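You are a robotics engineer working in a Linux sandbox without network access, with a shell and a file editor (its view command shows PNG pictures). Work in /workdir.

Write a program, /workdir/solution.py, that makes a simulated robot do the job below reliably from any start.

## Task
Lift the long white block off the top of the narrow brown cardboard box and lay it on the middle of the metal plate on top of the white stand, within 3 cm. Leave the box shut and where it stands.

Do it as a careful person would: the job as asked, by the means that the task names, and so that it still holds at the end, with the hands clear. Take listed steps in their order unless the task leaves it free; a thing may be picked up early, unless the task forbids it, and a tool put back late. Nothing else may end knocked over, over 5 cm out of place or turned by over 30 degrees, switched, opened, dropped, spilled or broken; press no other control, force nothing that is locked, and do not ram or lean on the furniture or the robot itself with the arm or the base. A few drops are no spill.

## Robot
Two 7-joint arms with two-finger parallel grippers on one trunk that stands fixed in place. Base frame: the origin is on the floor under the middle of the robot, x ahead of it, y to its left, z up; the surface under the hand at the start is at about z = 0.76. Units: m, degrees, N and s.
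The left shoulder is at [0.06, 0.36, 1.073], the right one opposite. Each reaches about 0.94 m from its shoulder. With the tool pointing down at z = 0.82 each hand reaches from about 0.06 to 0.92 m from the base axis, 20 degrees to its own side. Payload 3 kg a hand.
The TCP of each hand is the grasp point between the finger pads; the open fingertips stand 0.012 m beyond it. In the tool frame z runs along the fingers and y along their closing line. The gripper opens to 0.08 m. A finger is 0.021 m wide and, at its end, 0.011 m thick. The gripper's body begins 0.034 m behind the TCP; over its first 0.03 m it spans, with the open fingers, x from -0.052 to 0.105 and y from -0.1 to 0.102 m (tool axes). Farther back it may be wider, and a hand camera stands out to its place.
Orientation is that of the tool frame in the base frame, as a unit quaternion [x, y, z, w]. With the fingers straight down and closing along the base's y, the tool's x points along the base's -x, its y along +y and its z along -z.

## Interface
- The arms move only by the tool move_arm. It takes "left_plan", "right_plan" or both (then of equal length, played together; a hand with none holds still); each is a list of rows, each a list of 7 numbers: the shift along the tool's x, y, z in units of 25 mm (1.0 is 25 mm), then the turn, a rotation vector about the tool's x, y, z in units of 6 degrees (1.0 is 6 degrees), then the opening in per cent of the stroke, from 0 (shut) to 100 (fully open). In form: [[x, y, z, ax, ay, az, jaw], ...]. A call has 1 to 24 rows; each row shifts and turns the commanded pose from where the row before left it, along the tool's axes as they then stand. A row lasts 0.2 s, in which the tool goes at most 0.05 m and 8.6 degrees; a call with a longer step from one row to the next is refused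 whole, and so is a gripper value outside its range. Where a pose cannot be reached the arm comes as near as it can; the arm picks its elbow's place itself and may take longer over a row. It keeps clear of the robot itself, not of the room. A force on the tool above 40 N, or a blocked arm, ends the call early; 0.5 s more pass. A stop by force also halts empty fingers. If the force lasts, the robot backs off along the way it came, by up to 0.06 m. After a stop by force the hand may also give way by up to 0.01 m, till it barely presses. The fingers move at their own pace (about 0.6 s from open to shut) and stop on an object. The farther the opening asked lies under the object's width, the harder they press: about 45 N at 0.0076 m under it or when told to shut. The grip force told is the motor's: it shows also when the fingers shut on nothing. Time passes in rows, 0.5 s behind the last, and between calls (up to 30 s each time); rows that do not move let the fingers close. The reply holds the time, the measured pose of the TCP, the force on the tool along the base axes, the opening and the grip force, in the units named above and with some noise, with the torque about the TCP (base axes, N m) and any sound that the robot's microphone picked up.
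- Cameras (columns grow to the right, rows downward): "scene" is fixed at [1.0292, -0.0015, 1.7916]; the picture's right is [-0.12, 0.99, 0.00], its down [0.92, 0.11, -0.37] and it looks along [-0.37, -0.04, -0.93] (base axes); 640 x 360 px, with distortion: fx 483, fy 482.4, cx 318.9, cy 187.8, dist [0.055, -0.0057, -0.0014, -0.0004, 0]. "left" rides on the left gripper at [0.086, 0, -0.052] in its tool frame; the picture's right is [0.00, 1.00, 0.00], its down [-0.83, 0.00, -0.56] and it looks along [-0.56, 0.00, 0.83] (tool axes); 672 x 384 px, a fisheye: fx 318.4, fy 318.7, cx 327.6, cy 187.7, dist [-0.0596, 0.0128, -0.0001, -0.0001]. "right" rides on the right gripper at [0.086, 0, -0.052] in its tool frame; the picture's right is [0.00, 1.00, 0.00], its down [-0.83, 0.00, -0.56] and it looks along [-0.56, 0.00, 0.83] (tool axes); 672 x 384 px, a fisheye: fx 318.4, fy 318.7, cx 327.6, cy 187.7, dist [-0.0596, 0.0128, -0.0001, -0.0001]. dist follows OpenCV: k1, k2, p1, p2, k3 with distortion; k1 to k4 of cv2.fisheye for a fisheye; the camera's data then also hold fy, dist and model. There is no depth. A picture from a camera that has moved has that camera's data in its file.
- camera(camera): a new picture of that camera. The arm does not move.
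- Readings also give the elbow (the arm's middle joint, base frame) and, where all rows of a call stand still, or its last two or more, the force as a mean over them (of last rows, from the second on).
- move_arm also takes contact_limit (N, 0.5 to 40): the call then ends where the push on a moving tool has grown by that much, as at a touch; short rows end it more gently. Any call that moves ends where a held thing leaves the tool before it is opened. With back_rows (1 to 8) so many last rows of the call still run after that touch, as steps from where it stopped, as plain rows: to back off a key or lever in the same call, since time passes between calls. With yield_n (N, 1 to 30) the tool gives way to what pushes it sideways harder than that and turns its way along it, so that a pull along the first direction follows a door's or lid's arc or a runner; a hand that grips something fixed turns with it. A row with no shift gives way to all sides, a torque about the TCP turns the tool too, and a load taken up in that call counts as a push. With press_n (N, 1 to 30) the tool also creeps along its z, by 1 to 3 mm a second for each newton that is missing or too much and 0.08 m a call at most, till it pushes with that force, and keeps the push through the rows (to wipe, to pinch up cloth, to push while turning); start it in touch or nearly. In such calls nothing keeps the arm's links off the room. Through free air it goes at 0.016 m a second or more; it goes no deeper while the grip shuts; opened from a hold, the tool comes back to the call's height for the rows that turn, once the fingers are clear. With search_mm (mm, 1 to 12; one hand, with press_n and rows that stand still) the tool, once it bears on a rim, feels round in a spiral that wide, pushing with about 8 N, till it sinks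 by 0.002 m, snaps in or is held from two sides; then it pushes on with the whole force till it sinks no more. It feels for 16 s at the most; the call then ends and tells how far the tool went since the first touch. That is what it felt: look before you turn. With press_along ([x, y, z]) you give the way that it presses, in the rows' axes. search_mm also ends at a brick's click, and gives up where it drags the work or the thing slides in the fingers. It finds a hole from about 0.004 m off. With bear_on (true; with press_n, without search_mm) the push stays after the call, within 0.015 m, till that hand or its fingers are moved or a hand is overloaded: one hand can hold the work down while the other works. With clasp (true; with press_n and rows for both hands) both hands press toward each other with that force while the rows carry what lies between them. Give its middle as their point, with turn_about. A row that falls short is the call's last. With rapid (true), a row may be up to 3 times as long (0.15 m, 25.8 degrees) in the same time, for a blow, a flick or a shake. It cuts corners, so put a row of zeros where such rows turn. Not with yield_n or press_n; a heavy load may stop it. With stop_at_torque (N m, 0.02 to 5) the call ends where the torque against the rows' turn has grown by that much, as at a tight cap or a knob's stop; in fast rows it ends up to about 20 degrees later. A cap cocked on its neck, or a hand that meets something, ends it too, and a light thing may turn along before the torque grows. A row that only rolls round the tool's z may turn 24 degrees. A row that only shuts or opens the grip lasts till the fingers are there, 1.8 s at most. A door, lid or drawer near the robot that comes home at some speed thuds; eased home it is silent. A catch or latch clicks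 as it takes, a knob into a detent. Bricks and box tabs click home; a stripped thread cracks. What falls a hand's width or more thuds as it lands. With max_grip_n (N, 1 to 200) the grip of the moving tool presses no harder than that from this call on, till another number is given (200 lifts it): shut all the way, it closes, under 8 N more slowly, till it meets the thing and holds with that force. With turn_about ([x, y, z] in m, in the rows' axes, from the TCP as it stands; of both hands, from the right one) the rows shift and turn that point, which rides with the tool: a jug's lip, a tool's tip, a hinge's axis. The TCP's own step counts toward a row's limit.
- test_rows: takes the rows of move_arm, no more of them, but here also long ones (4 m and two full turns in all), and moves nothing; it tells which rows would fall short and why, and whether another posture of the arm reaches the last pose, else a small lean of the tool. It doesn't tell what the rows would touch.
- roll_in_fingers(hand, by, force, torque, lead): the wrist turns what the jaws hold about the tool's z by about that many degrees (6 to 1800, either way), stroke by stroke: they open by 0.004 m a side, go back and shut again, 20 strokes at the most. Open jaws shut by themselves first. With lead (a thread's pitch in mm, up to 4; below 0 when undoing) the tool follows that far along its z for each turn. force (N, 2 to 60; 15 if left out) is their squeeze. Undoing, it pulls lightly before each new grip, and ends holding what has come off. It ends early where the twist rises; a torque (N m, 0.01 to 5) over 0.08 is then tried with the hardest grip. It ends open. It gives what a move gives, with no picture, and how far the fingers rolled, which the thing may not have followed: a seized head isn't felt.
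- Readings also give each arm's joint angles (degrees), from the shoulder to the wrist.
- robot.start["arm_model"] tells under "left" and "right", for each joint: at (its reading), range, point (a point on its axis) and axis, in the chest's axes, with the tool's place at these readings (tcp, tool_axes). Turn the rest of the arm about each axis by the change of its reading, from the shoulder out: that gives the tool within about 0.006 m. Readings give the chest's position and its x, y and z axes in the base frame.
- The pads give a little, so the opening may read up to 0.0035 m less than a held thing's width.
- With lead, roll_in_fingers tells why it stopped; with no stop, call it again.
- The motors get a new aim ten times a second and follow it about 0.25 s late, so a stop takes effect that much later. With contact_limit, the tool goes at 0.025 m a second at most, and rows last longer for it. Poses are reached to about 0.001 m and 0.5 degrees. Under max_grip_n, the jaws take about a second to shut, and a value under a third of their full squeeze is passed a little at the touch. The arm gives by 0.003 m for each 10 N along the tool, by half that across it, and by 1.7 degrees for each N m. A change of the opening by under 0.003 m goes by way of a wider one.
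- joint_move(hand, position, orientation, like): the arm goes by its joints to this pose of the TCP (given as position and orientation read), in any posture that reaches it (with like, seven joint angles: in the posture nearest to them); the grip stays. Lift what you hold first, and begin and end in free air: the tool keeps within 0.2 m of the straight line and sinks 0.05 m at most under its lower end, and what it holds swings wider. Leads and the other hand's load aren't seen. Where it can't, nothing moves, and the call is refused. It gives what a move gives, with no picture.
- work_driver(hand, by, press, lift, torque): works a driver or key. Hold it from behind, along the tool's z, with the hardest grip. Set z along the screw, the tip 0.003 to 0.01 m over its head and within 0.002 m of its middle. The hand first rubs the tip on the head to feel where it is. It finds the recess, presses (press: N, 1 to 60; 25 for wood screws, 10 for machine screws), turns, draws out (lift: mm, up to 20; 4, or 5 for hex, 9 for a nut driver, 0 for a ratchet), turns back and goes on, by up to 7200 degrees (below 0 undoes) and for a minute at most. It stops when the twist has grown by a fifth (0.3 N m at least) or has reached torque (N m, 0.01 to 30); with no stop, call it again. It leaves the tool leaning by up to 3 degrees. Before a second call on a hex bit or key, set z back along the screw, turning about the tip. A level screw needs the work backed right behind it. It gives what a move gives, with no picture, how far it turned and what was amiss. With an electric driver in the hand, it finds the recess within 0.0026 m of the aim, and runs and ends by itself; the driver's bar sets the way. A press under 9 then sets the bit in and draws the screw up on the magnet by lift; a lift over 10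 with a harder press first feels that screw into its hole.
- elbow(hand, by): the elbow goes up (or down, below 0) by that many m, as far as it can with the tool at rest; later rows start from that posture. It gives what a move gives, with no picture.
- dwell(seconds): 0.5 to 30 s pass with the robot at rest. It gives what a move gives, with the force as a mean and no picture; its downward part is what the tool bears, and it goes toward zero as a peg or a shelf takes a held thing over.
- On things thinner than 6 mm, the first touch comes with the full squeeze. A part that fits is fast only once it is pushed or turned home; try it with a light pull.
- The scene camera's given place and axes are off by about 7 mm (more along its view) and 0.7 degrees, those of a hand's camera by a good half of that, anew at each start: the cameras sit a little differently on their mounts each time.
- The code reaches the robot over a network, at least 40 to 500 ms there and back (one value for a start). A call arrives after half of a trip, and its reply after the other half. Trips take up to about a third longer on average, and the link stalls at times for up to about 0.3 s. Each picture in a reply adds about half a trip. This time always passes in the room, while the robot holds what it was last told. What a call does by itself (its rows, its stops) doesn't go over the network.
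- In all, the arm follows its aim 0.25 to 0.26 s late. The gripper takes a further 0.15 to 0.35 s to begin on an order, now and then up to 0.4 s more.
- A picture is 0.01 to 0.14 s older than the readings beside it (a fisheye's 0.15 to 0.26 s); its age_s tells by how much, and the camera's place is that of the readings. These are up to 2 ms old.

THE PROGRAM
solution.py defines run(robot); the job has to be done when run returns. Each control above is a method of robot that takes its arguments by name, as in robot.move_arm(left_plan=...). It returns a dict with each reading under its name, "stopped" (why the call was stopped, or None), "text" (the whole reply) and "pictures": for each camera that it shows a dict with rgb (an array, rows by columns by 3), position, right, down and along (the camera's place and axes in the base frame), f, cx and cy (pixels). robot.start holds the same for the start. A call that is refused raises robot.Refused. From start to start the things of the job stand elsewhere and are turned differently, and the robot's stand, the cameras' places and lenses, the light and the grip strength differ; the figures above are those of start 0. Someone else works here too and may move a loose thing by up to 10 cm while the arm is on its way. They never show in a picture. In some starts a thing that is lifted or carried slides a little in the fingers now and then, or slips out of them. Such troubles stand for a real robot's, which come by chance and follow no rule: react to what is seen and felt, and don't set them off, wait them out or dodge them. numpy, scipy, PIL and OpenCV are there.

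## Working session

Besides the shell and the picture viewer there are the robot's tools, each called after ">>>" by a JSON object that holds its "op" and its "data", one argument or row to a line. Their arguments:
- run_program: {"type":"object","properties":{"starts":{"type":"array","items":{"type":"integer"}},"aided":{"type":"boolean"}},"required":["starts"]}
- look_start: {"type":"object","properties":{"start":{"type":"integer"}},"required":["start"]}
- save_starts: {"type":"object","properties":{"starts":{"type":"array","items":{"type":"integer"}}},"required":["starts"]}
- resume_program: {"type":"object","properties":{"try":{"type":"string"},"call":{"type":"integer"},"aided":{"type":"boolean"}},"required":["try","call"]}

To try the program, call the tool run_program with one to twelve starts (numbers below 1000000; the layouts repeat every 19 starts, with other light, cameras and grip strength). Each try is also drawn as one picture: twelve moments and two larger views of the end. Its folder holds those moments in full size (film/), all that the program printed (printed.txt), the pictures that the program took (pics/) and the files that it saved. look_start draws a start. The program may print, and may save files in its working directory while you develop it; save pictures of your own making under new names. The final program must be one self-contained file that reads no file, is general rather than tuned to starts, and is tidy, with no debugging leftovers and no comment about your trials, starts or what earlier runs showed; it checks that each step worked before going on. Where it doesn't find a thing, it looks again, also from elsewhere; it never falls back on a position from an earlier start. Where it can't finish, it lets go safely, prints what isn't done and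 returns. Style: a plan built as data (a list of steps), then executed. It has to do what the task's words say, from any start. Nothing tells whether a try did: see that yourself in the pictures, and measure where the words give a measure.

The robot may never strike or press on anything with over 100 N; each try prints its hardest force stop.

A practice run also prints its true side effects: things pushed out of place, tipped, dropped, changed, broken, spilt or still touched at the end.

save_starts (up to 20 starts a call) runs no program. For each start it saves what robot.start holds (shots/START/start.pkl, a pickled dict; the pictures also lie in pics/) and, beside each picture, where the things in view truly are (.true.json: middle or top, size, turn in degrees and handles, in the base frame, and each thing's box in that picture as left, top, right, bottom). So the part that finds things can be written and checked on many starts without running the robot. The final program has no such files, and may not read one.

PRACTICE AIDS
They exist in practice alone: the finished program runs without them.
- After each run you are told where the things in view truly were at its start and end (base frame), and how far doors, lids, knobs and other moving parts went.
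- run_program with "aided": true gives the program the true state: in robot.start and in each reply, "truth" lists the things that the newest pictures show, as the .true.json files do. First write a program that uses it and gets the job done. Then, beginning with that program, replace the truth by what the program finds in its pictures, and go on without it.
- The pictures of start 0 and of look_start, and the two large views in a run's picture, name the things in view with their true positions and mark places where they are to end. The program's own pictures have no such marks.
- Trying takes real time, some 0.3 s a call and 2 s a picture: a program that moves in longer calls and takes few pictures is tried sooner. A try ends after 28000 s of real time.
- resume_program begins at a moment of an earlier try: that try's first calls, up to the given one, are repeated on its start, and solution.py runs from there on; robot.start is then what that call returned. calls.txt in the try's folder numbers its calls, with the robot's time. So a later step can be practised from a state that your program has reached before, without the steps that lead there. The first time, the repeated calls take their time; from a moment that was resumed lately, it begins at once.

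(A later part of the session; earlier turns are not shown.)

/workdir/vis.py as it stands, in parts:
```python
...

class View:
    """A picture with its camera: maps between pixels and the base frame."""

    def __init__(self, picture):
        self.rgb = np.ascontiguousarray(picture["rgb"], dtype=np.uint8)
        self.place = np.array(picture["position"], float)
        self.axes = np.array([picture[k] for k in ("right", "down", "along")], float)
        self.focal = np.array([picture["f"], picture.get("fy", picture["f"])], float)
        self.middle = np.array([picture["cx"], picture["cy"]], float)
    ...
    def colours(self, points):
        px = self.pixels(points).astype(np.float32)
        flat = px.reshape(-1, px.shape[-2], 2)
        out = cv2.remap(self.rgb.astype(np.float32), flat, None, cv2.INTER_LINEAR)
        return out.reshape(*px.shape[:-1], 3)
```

```bash
cd /workdir; cat > finders.py <<'E'
from collections import namedtuple
from vis import *
from scipy.spatial import cKDTree
from scipy.optimize import least_squares

TABLE_Z = 0.76
LENGTH, WIDTH, THICKNESS = 0.117, 0.024, 0.016
SCREWS = [0.060 + 0.058j, -0.051 - 0.058j, 0.060 - 0.058j, -0.051 + 0.058j]
HOLES = [0.0096 + 0.0305 * np.exp(1j * np.radians(a)) for a in range(30, 360, 60)]
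PATTERN = np.array(SCREWS + HOLES)

Sighting = namedtuple("Sighting", "middle heading score")


def dark_spots(view):
    """Pixels of the small dark spots that have a light surface all round them."""
    grey = view.rgb.mean(2).astype(np.float32)
    best = np.zeros_like(grey)
    for radius in (3, 5, 8, 12, 18):
        ring = np.zeros((2 * radius + 1,) * 2, np.uint8)
        cv2.circle(ring, (radius, radius), radius, 1)
        around = cv2.erode(cv2.GaussianBlur(grey, (0, 0), 0.6), ring)
        inside = cv2.GaussianBlur(grey, (0, 0), radius / 4)
        best = np.maximum(best, (around - inside) * (around > 70))
    peaks = (best == cv2.dilate(best, np.ones((7, 7), np.uint8))) & (best > 5)
    rows, cols = np.nonzero(peaks)
    order = np.argsort(-best[rows, cols])[:90]
    return np.column_stack([cols, rows])[order]


def find_plate(view):
    """The plate's middle, from its four screws and its ring of holes; None if not seen."""
    pixels = dark_spots(view)
    if len(pixels) < 4:
        return None
    slopes = view.slopes(pixels)
    spots = slopes @ [1, 1j]
    tree = cKDTree(slopes)
    best = None
    for a, b in (SCREWS[:2], SCREWS[2:]):
        first, second = np.nonzero(~np.eye(len(spots), dtype=bool))
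        gain = (spots[first] - spots[second]) / (a - b)
        level = view.place[2] - 1 / np.abs(gain)
        keep = (level > TABLE_Z + 0.06) & (level < TABLE_Z + 0.28)
        if not keep.any():
            continue
        gain = gain[keep, None]
        guess = spots[first[keep], None] + gain * (PATTERN - a)
        miss, nearest = tree.query(np.stack([guess.real, guess.imag], -1))
        miss /= 0.004 * np.abs(gain) + 1 / view.focal[0]
        score = np.clip(1 - miss ** 2, 0, None).sum(1)
        k = score.argmax()
        if best is None or score[k] > best[0]:
            best = score[k], miss[k] < 1, nearest[k]
    if best is None:
        return None
    score, hit, nearest = best
    gain, origin = np.polyfit(PATTERN[hit], spots[nearest[hit]], 1)
    depth = 1 / abs(gain)
    middle = view.place + depth * np.array([origin.real, origin.imag, -1])
    return Sighting(middle, np.degrees(np.angle(gain)), score), hit
E
cat > data.py <<'E'
import pickle, json, glob, numpy as np
def load(s):
    d=pickle.load(open(f'shots/{s}/start.pkl','rb')); T={}
    for c in ['scene','left','right']:
        for t in json.load(open(f'shots/{s}/pics/000_{c}.true.json'))['things']: T.setdefault(t['name'],t)
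    return d,T
S=sorted(int(p.split('/')[1]) for p in glob.glob('shots/*'))
E
cat > t2.py <<'E'
from finders import *; from data import *; import time
for s in S:
    d,T=load(s); P=np.array(T['mounting plate']['top']); o=f'{s:3d} '
    t=time.time()
    for c in ['scene','right','left']:
        r=find_plate(View(d['pictures'][c]))
        if r is None: o+=' | none'; continue
        f,hit=r; o+=' | %.1f %d+%d %s'%(f.score,hit[:4].sum(),hit[4:].sum(),' '.join('%4d'%v for v in (f.middle-P)*1000))
    print(o)
print(time.time()-t)
E
python3 t2.py
```

```text
  0  | 9.7 4+6   -6   10  -10 | 7.9 4+5    3    0    0 | 3.4 3+1 -304  590  -61
  1  | 8.3 4+5   -5    4  -20 | 7.2 3+6   -1    0   -9 | 2.8 2+1 -174 -173   78
  2  | 9.4 4+6   -5   -4  -13 | 7.1 3+6    7   -1   -7 | 2.9 2+1 -129 -329  -17
  3  | 7.7 4+4  -20   -9  -12 | 3.5 2+2 -153 -121   82 | 2.9 2+1 -129 -343    5
  4  | 7.7 4+4  -20   -6  -20 | 8.2 3+6    1    2    1 | 3.0 3+0 -381  383   97
  5  | 9.6 4+6    9    0   -9 | 4.3 3+4   -3   -7   -3 | 3.0 2+1 -303  570  -37
  6  | 9.4 4+6   -2   -2   -1 | 3.6 2+2 -191 -286   88 | 3.8 2+2 -322  335  104
  7  | 9.6 4+6  -11    5   -1 | 6.9 2+6   -6   -2   -1 | 2.8 2+1 -126 -225   42
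  8  | 8.6 4+5    3   14    1 | 3.5 2+2 -283 -308  109 | 3.3 3+1  -95 -354  -23
  9  | 9.8 4+6   12   10   -2 | 4.2 3+2   -3    4   -3 | 3.0 2+1 -305  529   60
 10  | 8.6 4+5   -8    0   -4 | 7.6 4+5   -6   -2    6 | 2.7 2+1  -90 -247   30
 11  | 9.3 4+6    3   -7   -7 | 3.1 2+2  -88 -136   47 | 3.0 3+0  -87 -417  -52
 12  | 9.4 4+6    5   -9   -6 | 5.9 3+4    0   -1    2 | 3.0 2+1 -233  537   37
 13  | 9.4 4+6  -17   -1   -8 | 3.7 2+2  -62 -154  -34 | 2.9 2+1 -167 -304    7
 14  | 9.1 4+6   -7    0  -18 | 9.4 4+6    1   -2   -1 | 3.0 2+1 -256  523   66
 15  | 9.5 4+6  -10   -4    9 | 3.5 3+1 -342 -282  108 | 3.5 2+2 -176  301   35
 16  | 9.8 4+6   -2   11  -13 | 8.4 3+6    3    6  -16 | 3.0 2+1 -292  447  108
 17  | 9.6 4+6    0    8   -9 | 5.2 3+3   -4   -4    9 | 2.9 2+1 -170 -269   40
 18  | 8.6 4+6   -3   -6  -14 | 7.5 4+6   -4    0   -1 | 3.0 2+1 -223  594  -56
 19  | 9.3 4+6    4    1   -2 | 4.0 2+3 -194 -162  108 | 3.0 2+1 -230  382  111
 20  | 9.6 4+6    3   -6   -1 | 6.6 3+5   -5    0   -2 | 3.7 2+2 -148 -320  -42
 21  | 9.2 4+6   -1    9  -24 | 4.7 3+3   -4   -6   -2 | 3.9 2+3  -45  -29   27
 22  | 9.7 4+6    4   -8   -6 | 4.1 2+5   18    4  -19 | 3.0 2+1 -346  465   32
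 23  | 9.8 4+6    1   -1   -3 | 7.8 4+6   -4   -3   -9 | 3.0 2+1  -11  -45   10
 24  | 9.5 4+6    1   -4   -5 | 4.4 2+3 -202 -194  104 | 3.0 2+1 -285  541   38
 25  | 9.0 4+6    5    7    8 | 5.4 4+4  -15   -5    2 | 3.0 2+1 -296  605  -58
 26  | 9.6 4+6    4   -3    4 | 5.4 3+3   -7    3   -4 | 3.4 2+2 -178   90  110
 27  | 9.7 4+6  -22    0    9 | 4.5 3+2    4   -3   -5 | 3.0 2+1 -162   65   97
 28  | 9.3 4+6    3   -1    2 | 3.0 2+1 -176 -126  103 | 2.9 2+1 -304  520   41
 29  | 9.5 4+6  -15  -10    5 | 5.5 3+6   -6    2    5 | 2.9 2+1 -218  542   40
 30  | 9.3 4+6   -5  -13    6 | 3.1 2+2 -233 -367   76 | 3.3 2+2 -110  171  -42
 31  | 9.6 4+6    3    8    4 | 8.7 4+6   -6    4   -2 | 3.2 2+2  -36  -30   17
 32  | 9.2 4+6  -13   -2  -21 | 4.2 3+5   -1   -1   -1 | 3.1 3+1 -293  603  -73
 33  | 9.3 4+6    5   -3   -7 | 6.8 3+5   -4    2    0 | 2.9 2+1 -259 -114   45
 34  | 6.7 4+3    3   13   -5 | 9.4 4+6   -9   -7    6 | 2.3 2+1 -326  391  110
 35  | 9.3 4+6    7  -12  -13 | 4.7 3+3   -8   -2    5 | 2.7 2+1   12  -54    2
 36  | 9.4 4+6  -20    6  -18 | 5.5 2+6  -12    1    7 | 2.8 3+0 -184   54   79
 37  | 9.0 4+6   -2    0  -16 | 4.8 3+4  -13    2   -2 | 3.0 2+1 -200 -228   85
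 38  | 9.6 4+6    3    5  -13 | 4.1 2+3 -203 -216   75 | 2.9 2+1 -317  585  -57
 39  | 9.5 4+6    3    1   -8 | 6.4 3+4   -2   -6   -4 | 3.0 2+1 -220 -172   65
 40  | 9.3 4+6   -2  -18  -11 | 6.7 3+5   -5   -4   -5 | 3.0 3+0 -407  396  103
 41  | 9.7 4+6    5   13   -7 | 7.6 2+6    9    3   -7 | 2.0 2+0  -25 -541   29
 42  | 9.1 4+6   -7   -3  -21 | 3.4 2+2 -219 -152   81 | 3.0 2+3  -14   36  -17
 43  | 9.6 4+6    5   -1   -7 | 3.4 2+2 -213 -317   51 | 3.0 2+1 -158  431   88
 44  | 9.0 4+6    5    1   11 | 7.6 4+5   -2    1   -7 | 3.7 2+2 -151  142   79
 45  | 9.4 4+6    9   -8   -8 | 4.6 3+2    1    0  -13 | 3.2 2+2 -305  -12   89
 46  | 9.6 4+6    0  -16  -15 | 5.3 3+4   -5    0    3 | 3.0 2+1 -222  -29   98
 47  | 9.4 4+6   -6   -4   -8 | 7.3 4+6   -5    0    2 | 3.1 3+1   21  361  -61
 48  | 9.1 4+6    3    3   -4 | 3.9 2+2 -189 -152   81 | 2.9 2+1 -242  -12   96
 49  | 8.8 4+6    6    6   -1 | 4.4 2+3   -2   -4    0 | 2.9 2+1 -311  579  -69
 50  | 9.3 4+6  -10   -3  -17 | 6.5 4+5  -10   -5   10 | 3.9 3+1 -178  460   80
 51  | 9.0 4+6   -9    1  -13 | 6.9 3+6   -7   -1    0 | 2.9 2+1 -353  487   61
 52  | 9.3 4+6  -19   -9  -18 | 5.1 3+3    7    0    0 | 2.6 2+1 -293  214   98
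 53  | 7.2 4+4  -10   -4   12 | 7.0 3+6   -3    0    6 | 2.8 2+1 -254 -167   88
 54  | 9.1 4+6   -7   -8  -24 | 4.1 3+2   -5   -8    0 | 3.0 3+1 -263  246   62
 55  | 9.5 4+6    6   11   -2 | 3.2 2+2 -174  -54  106 | 3.0 2+1 -106  561  105
 56  | 9.8 4+6   -7   -1   -7 | 3.5 2+2 -188  -74   92 | 3.2 2+2 -112  106   65
 57  | 9.6 4+6   -1    0   -1 | 6.4 3+4   -6   -3    4 | 3.0 2+1 -290  522   76
 58  | 9.9 4+6  -13    8   -2 | 3.1 3+1   -6   -2    2 | 3.4 2+2  -36   71   14
0.0982203483581543
```

```bash
cd /workdir; cat >> finders.py <<'E'


def axes_of(heading):
    c, s = np.cos(np.radians(heading)), np.sin(np.radians(heading))
    return np.array([c, s, 0.0]), np.array([-s, c, 0.0])


def patch(middle, heading, along, across):
    u, v = axes_of(heading)
    return middle + np.asarray(along)[:, None, None] * u + np.asarray(across)[None, :, None] * v


def white_bars(view):
    """Light, bar-shaped blobs; the block's known length gives each one's height."""
    white = cv2.GaussianBlur(view.rgb.min(2), (0, 0), 0.7)
    found = []
    for threshold in range(60, 255, 10):
        mask = cv2.morphologyEx((white > threshold).astype(np.uint8), cv2.MORPH_OPEN, np.ones((5, 5), np.uint8))
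        for contour in cv2.findContours(mask, cv2.RETR_LIST, cv2.CHAIN_APPROX_NONE)[0]:
            if len(contour) < 60 or cv2.contourArea(contour, True) > 0:
                continue
            outline = view.slopes(contour[:, 0]).astype(np.float32)
            centre, (long, short), heading = cv2.minAreaRect(outline)
            if long < short:
                long, short, heading = short, long, heading + 90
            depth = LENGTH / (long + 1 / view.focal[0])
            middle = view.place + depth * np.array([*centre, -1])
            if not (0.012 < short * depth < 0.042 and TABLE_Z - 0.05 < middle[2] < TABLE_Z + 0.26):
                continue
            if cv2.contourArea(outline) > 0.8 * long * short:
                found.append((middle, heading, np.array(centre), long))
    bars = []
    while found:
        same = [np.linalg.norm(f[2] - found[0][2]) < 0.15 * found[0][3] for f in found]
        group = [f for f, s in zip(found, same) if s]
        found = [f for f, s in zip(found, same) if not s]
        middle, heading = group[len(group) // 2][:2]
        bars.append(Sighting(middle, heading, len(group)))
    return bars


def looks(view, bar):
    inside = np.median(view.colours(patch(bar.middle, bar.heading, np.linspace(-0.045, 0.045, 15), [-0.004, 0, 0.004])).reshape(-1, 3), 0)
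    sd=view.colours(patch(bar.middle, bar.heading, np.linspace(-0.045, 0.045, 30), [-0.003, 0, 0.003])).min(-1).std()
    around = view.colours(patch(bar.middle, bar.heading, np.linspace(-0.05, 0.05, 11), [-0.032,-0.024, 0.024,0.032])).reshape(-1, 3) / inside
    brown = (around[:, 0] > 0.45) & (around[:, 2] < 0.82 * around[:, 0])
    return inside, sd, brown.mean()
E
cat > t3.py <<'E'
from finders import *; from data import *; import time
from collections import Counter
fp=[];tp=[];miss=Counter()
for s in S:
    d,T=load(s); B=np.array(T['white block']['centre'])+[0,0,.008]
    for c in ['scene','right','left']:
        v=View(d['pictures'][c]); t=time.time(); bars=white_bars(v); t=time.time()-t; ok=False
        for b in bars:
            ins,sd,br=looks(v,b); e=b.middle-B
            good=np.linalg.norm(v.pixels(b.middle)-v.pixels(B))<15
            row=(s,c,b.score,ins.round().astype(int).tolist(),round(float(sd),1),round(float(br),2),(e*1000).round().astype(int).tolist() if good else b.middle.round(2).tolist())
            (tp if good else fp).append(row); ok|=good
        if not ok: miss[c]+=1; print('miss',s,c)
print(miss,t,len(fp))
for c in ['scene','right','left']:
    r=[x for x in tp if x[1]==c]; E=np.array([x[6] for x in r])
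    print(c,'score',np.percentile([x[2] for x in r],[0,10,50]),'sd',np.percentile([x[4] for x in r],[50,90,100]),'brown',np.percentile([x[5] for x in r],[0,10,50]),'err',E.mean(0).round(),abs(E).max(0),'sat',np.percentile([min(x[3])/max(x[3]) for x in r],[0,10,50]).round(2),'val',min(max(x[3]) for x in r))
for x in fp:
    if x[5]>0.15 or x[2]>=4: print(x)
E
python3 t3.py | head -90
```

```text
miss 15 right
Counter({'right': 1}) 0.04958176612854004 96
scene score [ 8.   9.8 11. ] sd [0.9  1.54 4.4 ] brown [0.45 0.45 0.68] err [ 0. -1. 15.] [22 16 36] sat [0.82 0.94 0.98] val 222
right score [3. 4. 8.] sd [0.6  1.33 1.9 ] brown [0.23 0.25 0.5 ] err [-1. -1. -1.] [14 13 22] sat [0.93 0.96 0.99] val 207
left score [2. 4. 8.] sd [0.6  1.24 3.  ] brown [0.16 0.43 0.5 ] err [-1.  0.  1.] [13 11 14] sat [0.92 0.94 0.99] val 183
(1, 'right', 1, [90, 97, 109], 29.3, 0.39, [0.71, -0.88, 0.85])
(1, 'left', 2, [253, 251, 247], 0.6, 0.39, [0.91, -0.17, 0.94])
(3, 'right', 1, [86, 94, 103], 21.6, 0.66, [0.74, -0.86, 0.91])
(8, 'left', 1, [255, 255, 255], 0.4, 0.45, [0.93, -0.19, 0.93])
(9, 'right', 1, [255, 255, 254], 1.5, 0.43, [0.91, -0.3, 0.94])
(10, 'scene', 4, [102, 102, 113], 9.5, 0.2, [1.04, 0.36, 0.86])
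(12, 'right', 1, [207, 224, 242], 2.8, 0.2, [0.74, -0.32, 0.93])
(12, 'right', 1, [254, 255, 255], 2.3, 0.39, [0.92, -0.3, 0.94])
(13, 'right', 1, [103, 112, 123], 32.0, 0.64, [0.69, -0.73, 0.91])
(14, 'right', 1, [164, 171, 172], 1.7, 0.3, [0.85, -0.27, 0.89])
(14, 'left', 2, [234, 234, 242], 0.5, 0.32, [0.93, -0.19, 0.97])
(15, 'scene', 4, [251, 251, 254], 9.0, 0.0, [0.58, 0.26, 0.92])
(17, 'right', 1, [246, 246, 244], 6.1, 0.3, [0.93, -0.31, 0.94])
(18, 'left', 3, [255, 255, 255], 0.4, 0.18, [0.87, -0.18, 0.96])
(19, 'left', 2, [255, 255, 255], 0.4, 0.41, [0.91, -0.17, 0.95])
(20, 'left', 1, [243, 238, 239], 0.8, 0.3, [0.92, -0.18, 0.94])
(21, 'right', 1, [96, 96, 94], 26.3, 0.59, [0.66, -0.82, 0.92])
(21, 'left', 1, [239, 242, 242], 0.7, 0.43, [0.92, -0.23, 0.95])
(22, 'right', 1, [255, 255, 255], 0.4, 0.5, [0.94, -0.26, 0.94])
(24, 'right', 1, [99, 103, 112], 33.4, 0.66, [0.68, -0.87, 0.93])
(25, 'right', 1, [251, 248, 245], 0.6, 0.25, [0.95, -0.3, 0.92])
(27, 'left', 1, [255, 255, 255], 0.4, 0.64, [0.93, -0.2, 0.93])
(28, 'right', 1, [217, 209, 204], 1.4, 0.18, [0.92, -0.32, 0.94])
(29, 'right', 4, [229, 218, 211], 2.6, 0.0, [0.9, -0.1, 0.95])
(30, 'right', 1, [112, 114, 119], 29.8, 0.7, [0.67, -0.68, 0.92])
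(31, 'right', 1, [98, 103, 112], 31.9, 0.61, [0.69, -0.89, 0.91])
(31, 'left', 4, [138, 139, 145], 8.4, 0.25, [0.91, 0.32, 1.01])
(32, 'left', 3, [243, 243, 244], 0.6, 0.36, [0.9, -0.1, 0.95])
(33, 'right', 4, [226, 224, 218], 1.9, 0.0, [0.95, -0.05, 0.95])
(33, 'right', 1, [201, 227, 249], 3.7, 0.27, [0.78, -0.25, 0.93])
(34, 'right', 1, [250, 248, 248], 2.6, 0.3, [0.98, -0.26, 0.93])
(36, 'left', 4, [216, 207, 197], 2.0, 0.25, [0.91, -0.27, 0.95])
(38, 'right', 1, [109, 120, 131], 25.0, 0.64, [0.67, -0.79, 0.91])
(39, 'scene', 6, [167, 159, 150], 26.3, 0.0, [0.15, -0.26, 0.82])
(41, 'right', 1, [253, 253, 255], 0.5, 0.25, [1.02, -0.25, 0.91])
(41, 'left', 3, [232, 233, 235], 0.7, 0.32, [0.96, -0.22, 0.94])
(42, 'right', 3, [214, 206, 202], 0.8, 0.41, [0.91, -0.31, 0.94])
(42, 'left', 2, [255, 255, 255], 0.6, 0.43, [0.93, -0.28, 0.93])
(43, 'right', 1, [195, 227, 255], 1.5, 0.32, [0.82, -0.31, 0.86])
(43, 'left', 1, [248, 245, 243], 1.2, 0.36, [0.92, -0.27, 0.95])
(46, 'right', 1, [94, 101, 152], 63.9, 0.98, [0.57, -0.68, 0.9])
(46, 'right', 1, [185, 192, 211], 1.9, 0.36, [0.78, -0.21, 0.9])
(46, 'left', 3, [250, 249, 244], 0.7, 0.45, [0.9, -0.16, 0.95])
(47, 'right', 1, [229, 224, 215], 1.1, 0.36, [0.92, -0.31, 0.94])
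(48, 'right', 1, [92, 96, 100], 21.1, 0.57, [0.68, -0.91, 0.9])
(49, 'right', 1, [98, 109, 121], 28.6, 0.66, [0.67, -0.69, 0.9])
(49, 'right', 1, [244, 247, 247], 0.5, 0.25, [0.94, -0.11, 0.92])
(51, 'right', 1, [98, 101, 104], 32.9, 0.25, [0.69, -0.76, 0.9])
(53, 'left', 1, [255, 255, 255], 0.4, 0.41, [0.95, -0.23, 0.94])
(54, 'right', 1, [115, 119, 127], 27.5, 0.59, [0.67, -0.8, 0.9])
(55, 'right', 1, [116, 124, 131], 22.5, 0.5, [0.67, -0.88, 0.9])
(56, 'left', 6, [253, 250, 237], 3.6, 0.2, [0.9, -0.22, 0.95])
(57, 'right', 1, [255, 252, 242], 11.5, 0.34, [0.93, -0.69, 0.71])
(57, 'left', 5, [255, 255, 255], 0.4, 0.95, [1.02, -0.07, 0.85])
(58, 'right', 1, [111, 118, 124], 20.6, 0.41, [0.68, -0.82, 0.89])
(58, 'right', 1, [239, 239, 237], 0.6, 0.25, [0.92, -0.21, 0.93])
(58, 'left', 2, [255, 255, 255], 0.4, 0.36, [0.94, -0.2, 0.92])
```

```bash
cd /workdir; python3 - <<'E'
vis=open('vis.py').read(); f=open('finders.py').read()
view=vis[vis.index('class View'):]
head='''"""Lift the white block off the cardboard box and lay it on the middle of the stand's plate."""
from collections import namedtuple

import cv2
import numpy as np
from scipy.spatial import cKDTree
from scipy.spatial.transform import Rotation

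'''
consts=f[f.index('TABLE_Z'):f.index('def dark_spots')]
body=f[f.index('def dark_spots'):f.index('def looks')].replace("score), hit","score) if score > 5.5 else None")
rest='''
def is_white(view, bar):
    inside = view.colours(patch(bar.middle, bar.heading, np.linspace(-0.045, 0.045, 30), [-0.003, 0, 0.003]))
    colour = np.median(inside.reshape(-1, 3), 0)
    return colour.max() > 130 and colour.min() > 0.7 * colour.max() and inside.min(-1).std() < 12


def block_on_level(view, near, span, headings):
    """The best block-shaped outline on the level of near, within span of it."""
    step = 0.001
    half_l, half_w, n = round(LENGTH / 2 / step), round(WIDTH / 2 / step), round(span / step)
    along = np.arange(-n - half_l - 4, n + half_l + 5) * step
    across = np.arange(-n - half_w - 4, n + half_w + 5) * step
    best = None
    for heading in headings:
        image = view.colours(patch(near, heading, along, across))
        def edges(dx, dy):
            smooth = cv2.blur(image, (1, 7) if dx else (7, 1))
            g = np.linalg.norm(cv2.Sobel(smooth, -1, dx, dy), axis=2) / 4
            return g / (g + 12)
        side, end = edges(1, 0), edges(0, 1)
        sides = cv2.dilate(cv2.blur(side, (1, 2 * half_l - 8)), np.ones((1, 2)))
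        ends = cv2.dilate(cv2.blur(end, (2 * half_w - 8, 1)), np.ones((3, 1)))
        inner = cv2.blur(np.maximum(side, end), (2 * half_w - 9, 2 * half_l - 9))
        def at(a, i, j):
            return a[half_l + 4 + i:half_l + 5 + i + 2 * n, half_w + 4 + j:half_w + 5 + j + 2 * n]
        score = (at(sides, 0, half_w) * at(sides, 0, -half_w) * at(ends, half_l, 0) * at(ends, -half_l, 0)) ** 0.25 - at(inner, 0, 0)
        i, j = np.unravel_index(score.argmax(), score.shape)
        if best is None or score[i, j] > best.score:
            u, v = axes_of(heading)
            best = Sighting(near + step * ((i - n) * u + (j - n) * v), heading, score[i, j])
    return best


UP = np.array([0.0, 0.0, 1.0])
LEAN = 30.0


def orientation(heading, lean):
    return Rotation.from_euler("ZYX", [heading, -lean, 180], degrees=True)


class Arm:
    def __init__(self, robot, side):
        self.robot, self.side = robot, side
        self.sign = 1 if side == "left" else -1
        self.reading = robot.start
        self.heading, self.lean, self.jaw = 180.0 * self.sign, 0.0, 100

    def read(self, name):
        return np.array(self.reading[self.side + "_" + name])

    def rows(self, target, heading, lean, step):
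        start, turned = self.read("position"), Rotation.from_quat(self.read("orientation"))
        turn = abs(heading - self.heading) + abs(lean - self.lean)
        n = int(np.ceil(max(np.linalg.norm(target - start) / step, turn / 7, 1)))
        rows = []
        for t in np.arange(1, n + 1) / n:
            goal = orientation(self.heading + t * (heading - self.heading), self.lean + t * (lean - self.lean))
            shift = turned.inv().apply((target - start) / n) / 0.025
            rows.append([*shift.tolist(), *((turned.inv() * goal).as_rotvec(degrees=True) / 6).tolist(), self.jaw])
            turned = goal
        return rows

    def play(self, rows, **options):
        for i in range(0, len(rows), 24):
            self.reading = self.robot.move_arm(**{self.side + "_plan": rows[i:i + 24]}, **options)
            print("   ", self.reading["clock"], self.read("position"), self.read("gripper_width"), self.read("finger_force"), self.read("wrist_force"), (self.reading["stopped"] or "")[:110], self.reading.get("sound", ""), [l for l in self.reading["text"].split("\\n") if ":" not in l or "sound" in l or "hear" in l])
            if self.reading["stopped"]:
                return False
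        return True

    def go(self, target, heading=None, lean=None, step=0.04, **options):
        heading = self.heading if heading is None else heading
        lean = self.lean if lean is None else lean
        done = self.play(self.rows(np.array(target), heading, lean, step), **options)
        self.heading, self.lean = heading, lean
        return done

    def look(self, camera=None):
        camera = camera or self.side
        r = self.robot.camera(camera=camera)
        for t in r.get("truth", []):
            if t["name"] == "white block":
                print("        TRUE", t["centre"], t["top_z"], t.get("corners"))
        return View(r["pictures"][camera])


def run(robot):
    views = [View(robot.start["pictures"][c]) for c in ("scene", "right", "left")]
    plate = find_plate(views[0])
    print("plate", plate)
    side = "left" if plate.middle[1] > -0.015 else "right"
    arm, idle = Arm(robot, side), Arm(robot, "left" if side == "right" else "right")
    idle.go([0.42, idle.sign * 0.45, 1.2])
    arm.go(arm.read("position"), 0)
    ph = np.degrees(np.arctan2(plate.middle[1] - arm.sign * 0.36, plate.middle[0] - 0.06))
    pu = axes_of(ph)[0]
    arm.go(plate.middle - 0.06 * pu + 0.14 * UP, ph, LEAN)
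    plate = find_plate(arm.look())
    print("plate", plate)
    bar = max((b for b in white_bars(views[0]) if is_white(views[0], b)), key=lambda b: b.score)
    print("bar", bar)
    for height in (0.12, 0.05, 0.05):
        h = (bar.heading + 90) % 180 - 90
        u = axes_of(h)[0]
        arm.jaw = 100 if height > 0.1 else 62
        arm.go(bar.middle - (0.05 if height > 0.1 else 0.022) * u + height * UP, h, LEAN)
        v = arm.look()
        bars = [b for b in white_bars(v) if is_white(v, b)]
        print("bars", bars)
        bar = max(bars, key=lambda b: b.score)
    h = (bar.heading + 90) % 180 - 90
    u = axes_of(h)[0]
    arm.go(bar.middle - 0.022 * u + 0.02 * UP, h)
    arm.go(bar.middle - 0.022 * u - 0.008 * UP, step=0.004, contact_limit=2.5)
    arm.go(arm.read("position") + 0.0015 * UP)
    arm.look()
    arm.jaw = 0
    arm.play([[0, 0, 0, 0, 0, 0, 0]], max_grip_n=8)
    p = arm.read("position")
    ok = arm.go([p[0], p[1], plate.middle[2] + 0.055], step=0.02)
    arm.look()
    if ok:
        ok = arm.go(plate.middle - 0.022 * pu + 0.055 * UP, ph, step=0.025)
    arm.look()
    if ok:
        arm.go(plate.middle - 0.022 * pu + 0.005 * UP, step=0.004, contact_limit=2.5)
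        arm.look()
        arm.jaw = 62
        arm.play([[0, 0, 0, 0, 0, 0, 62]])
    arm.go(arm.read("position") + 0.04 * UP, step=0.02)
    arm.jaw = 100
    arm.go(plate.middle - 0.06 * pu + 0.14 * UP, ph, LEAN)
    v = arm.look()
    print("end", block_on_level(v, plate.middle + THICKNESS * UP, 0.06, np.arange(-90, 90, 2.0)))
    arm.look("scene")
'''
open('solution.py','w').write(head+consts+view+'\n\n'+body+rest)
E
cp solution.py explore2.py; python3 - <<'E'
import sys; sys.path.insert(0,'/workdir')
import pickle, time, numpy as np, solution as S
log=dict(pickle.load(open('/workdir/runs/002_start3/log.pkl','rb')))
for k in ['c_plate','c_plate2','c_end','c_blk','c_blk2']:
    v=S.View(log[k]['pictures']['right']); t=time.time()
    print(k,S.find_plate(v),S.block_on_level(v,np.array([.95,-.14,.944]),0.06,np.arange(-90,90,2.)),time.time()-t)
    print('   ',[(b,S.is_white(v,b)) for b in S.white_bars(v)])
E
```

```text
c_plate Sighting(middle=array([ 0.94948849, -0.13702069,  0.93151505]), heading=np.float64(-0.2580048201228987), score=np.float64(9.513155798695111)) Sighting(middle=array([ 0.975, -0.137,  0.944]), heading=np.float64(0.0), score=np.float32(0.28085652)) 0.8657619953155518
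    [(Sighting(middle=array([ 0.99078178, -0.24552794,  0.95666804]), heading=0.07225848734378815, score=2), np.True_), (Sighting(middle=array([ 1.02430260e+00, -9.47131369e-05,  8.66803764e-01]), heading=0.23260903358459473, score=1), np.True_)]
c_plate2 Sighting(middle=array([ 0.94988671, -0.13715886,  0.93090033]), heading=np.float64(-0.29142664731695206), score=np.float64(7.452188929855412)) Sighting(middle=array([ 0.94385455, -0.08675309,  0.944     ]), heading=np.float64(88.0), score=np.float32(0.34072632)) 0.8326840400695801
    [(Sighting(middle=array([1.03004949, 0.00840541, 0.81795675]), heading=0.139481782913208, score=2), np.True_), (Sighting(middle=array([ 0.99169618, -0.23872029,  0.94888285]), heading=0.22498920559883118, score=1), np.True_)]
c_end Sighting(middle=array([ 0.94866492, -0.13574837,  0.93337976]), heading=np.float64(-0.12098679197660712), score=np.float64(7.815315172125709)) Sighting(middle=array([ 0.9529135 , -0.13515113,  0.944     ]), heading=np.float64(14.0), score=np.float32(0.616242)) 0.8252496719360352
    [(Sighting(middle=array([ 0.99133335, -0.24355888,  0.95710379]), heading=0.24280884861946106, score=2), np.True_), (Sighting(middle=array([1.02210388, 0.00289255, 0.86757086]), heading=0.4058324694633484, score=2), np.True_)]
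c_blk None Sighting(middle=array([ 0.89 , -0.08 ,  0.944]), heading=np.float64(-90.0), score=np.float32(0.0)) 0.8975160121917725
    [(Sighting(middle=array([0.71581499, 0.05148134, 0.89504269]), heading=177.81765747070312, score=10), np.True_)]
c_blk2 None Sighting(middle=array([ 0.89 , -0.08 ,  0.944]), heading=np.float64(-90.0), score=np.float32(0.0)) 0.906484842300415
    [(Sighting(middle=array([0.71544441, 0.05062535, 0.89475625]), heading=177.71404266357422, score=9), np.True_), (Sighting(middle=array([0.73617324, 0.05072249, 0.82178503]), heading=177.53660583496094, score=1), np.True_)]
```

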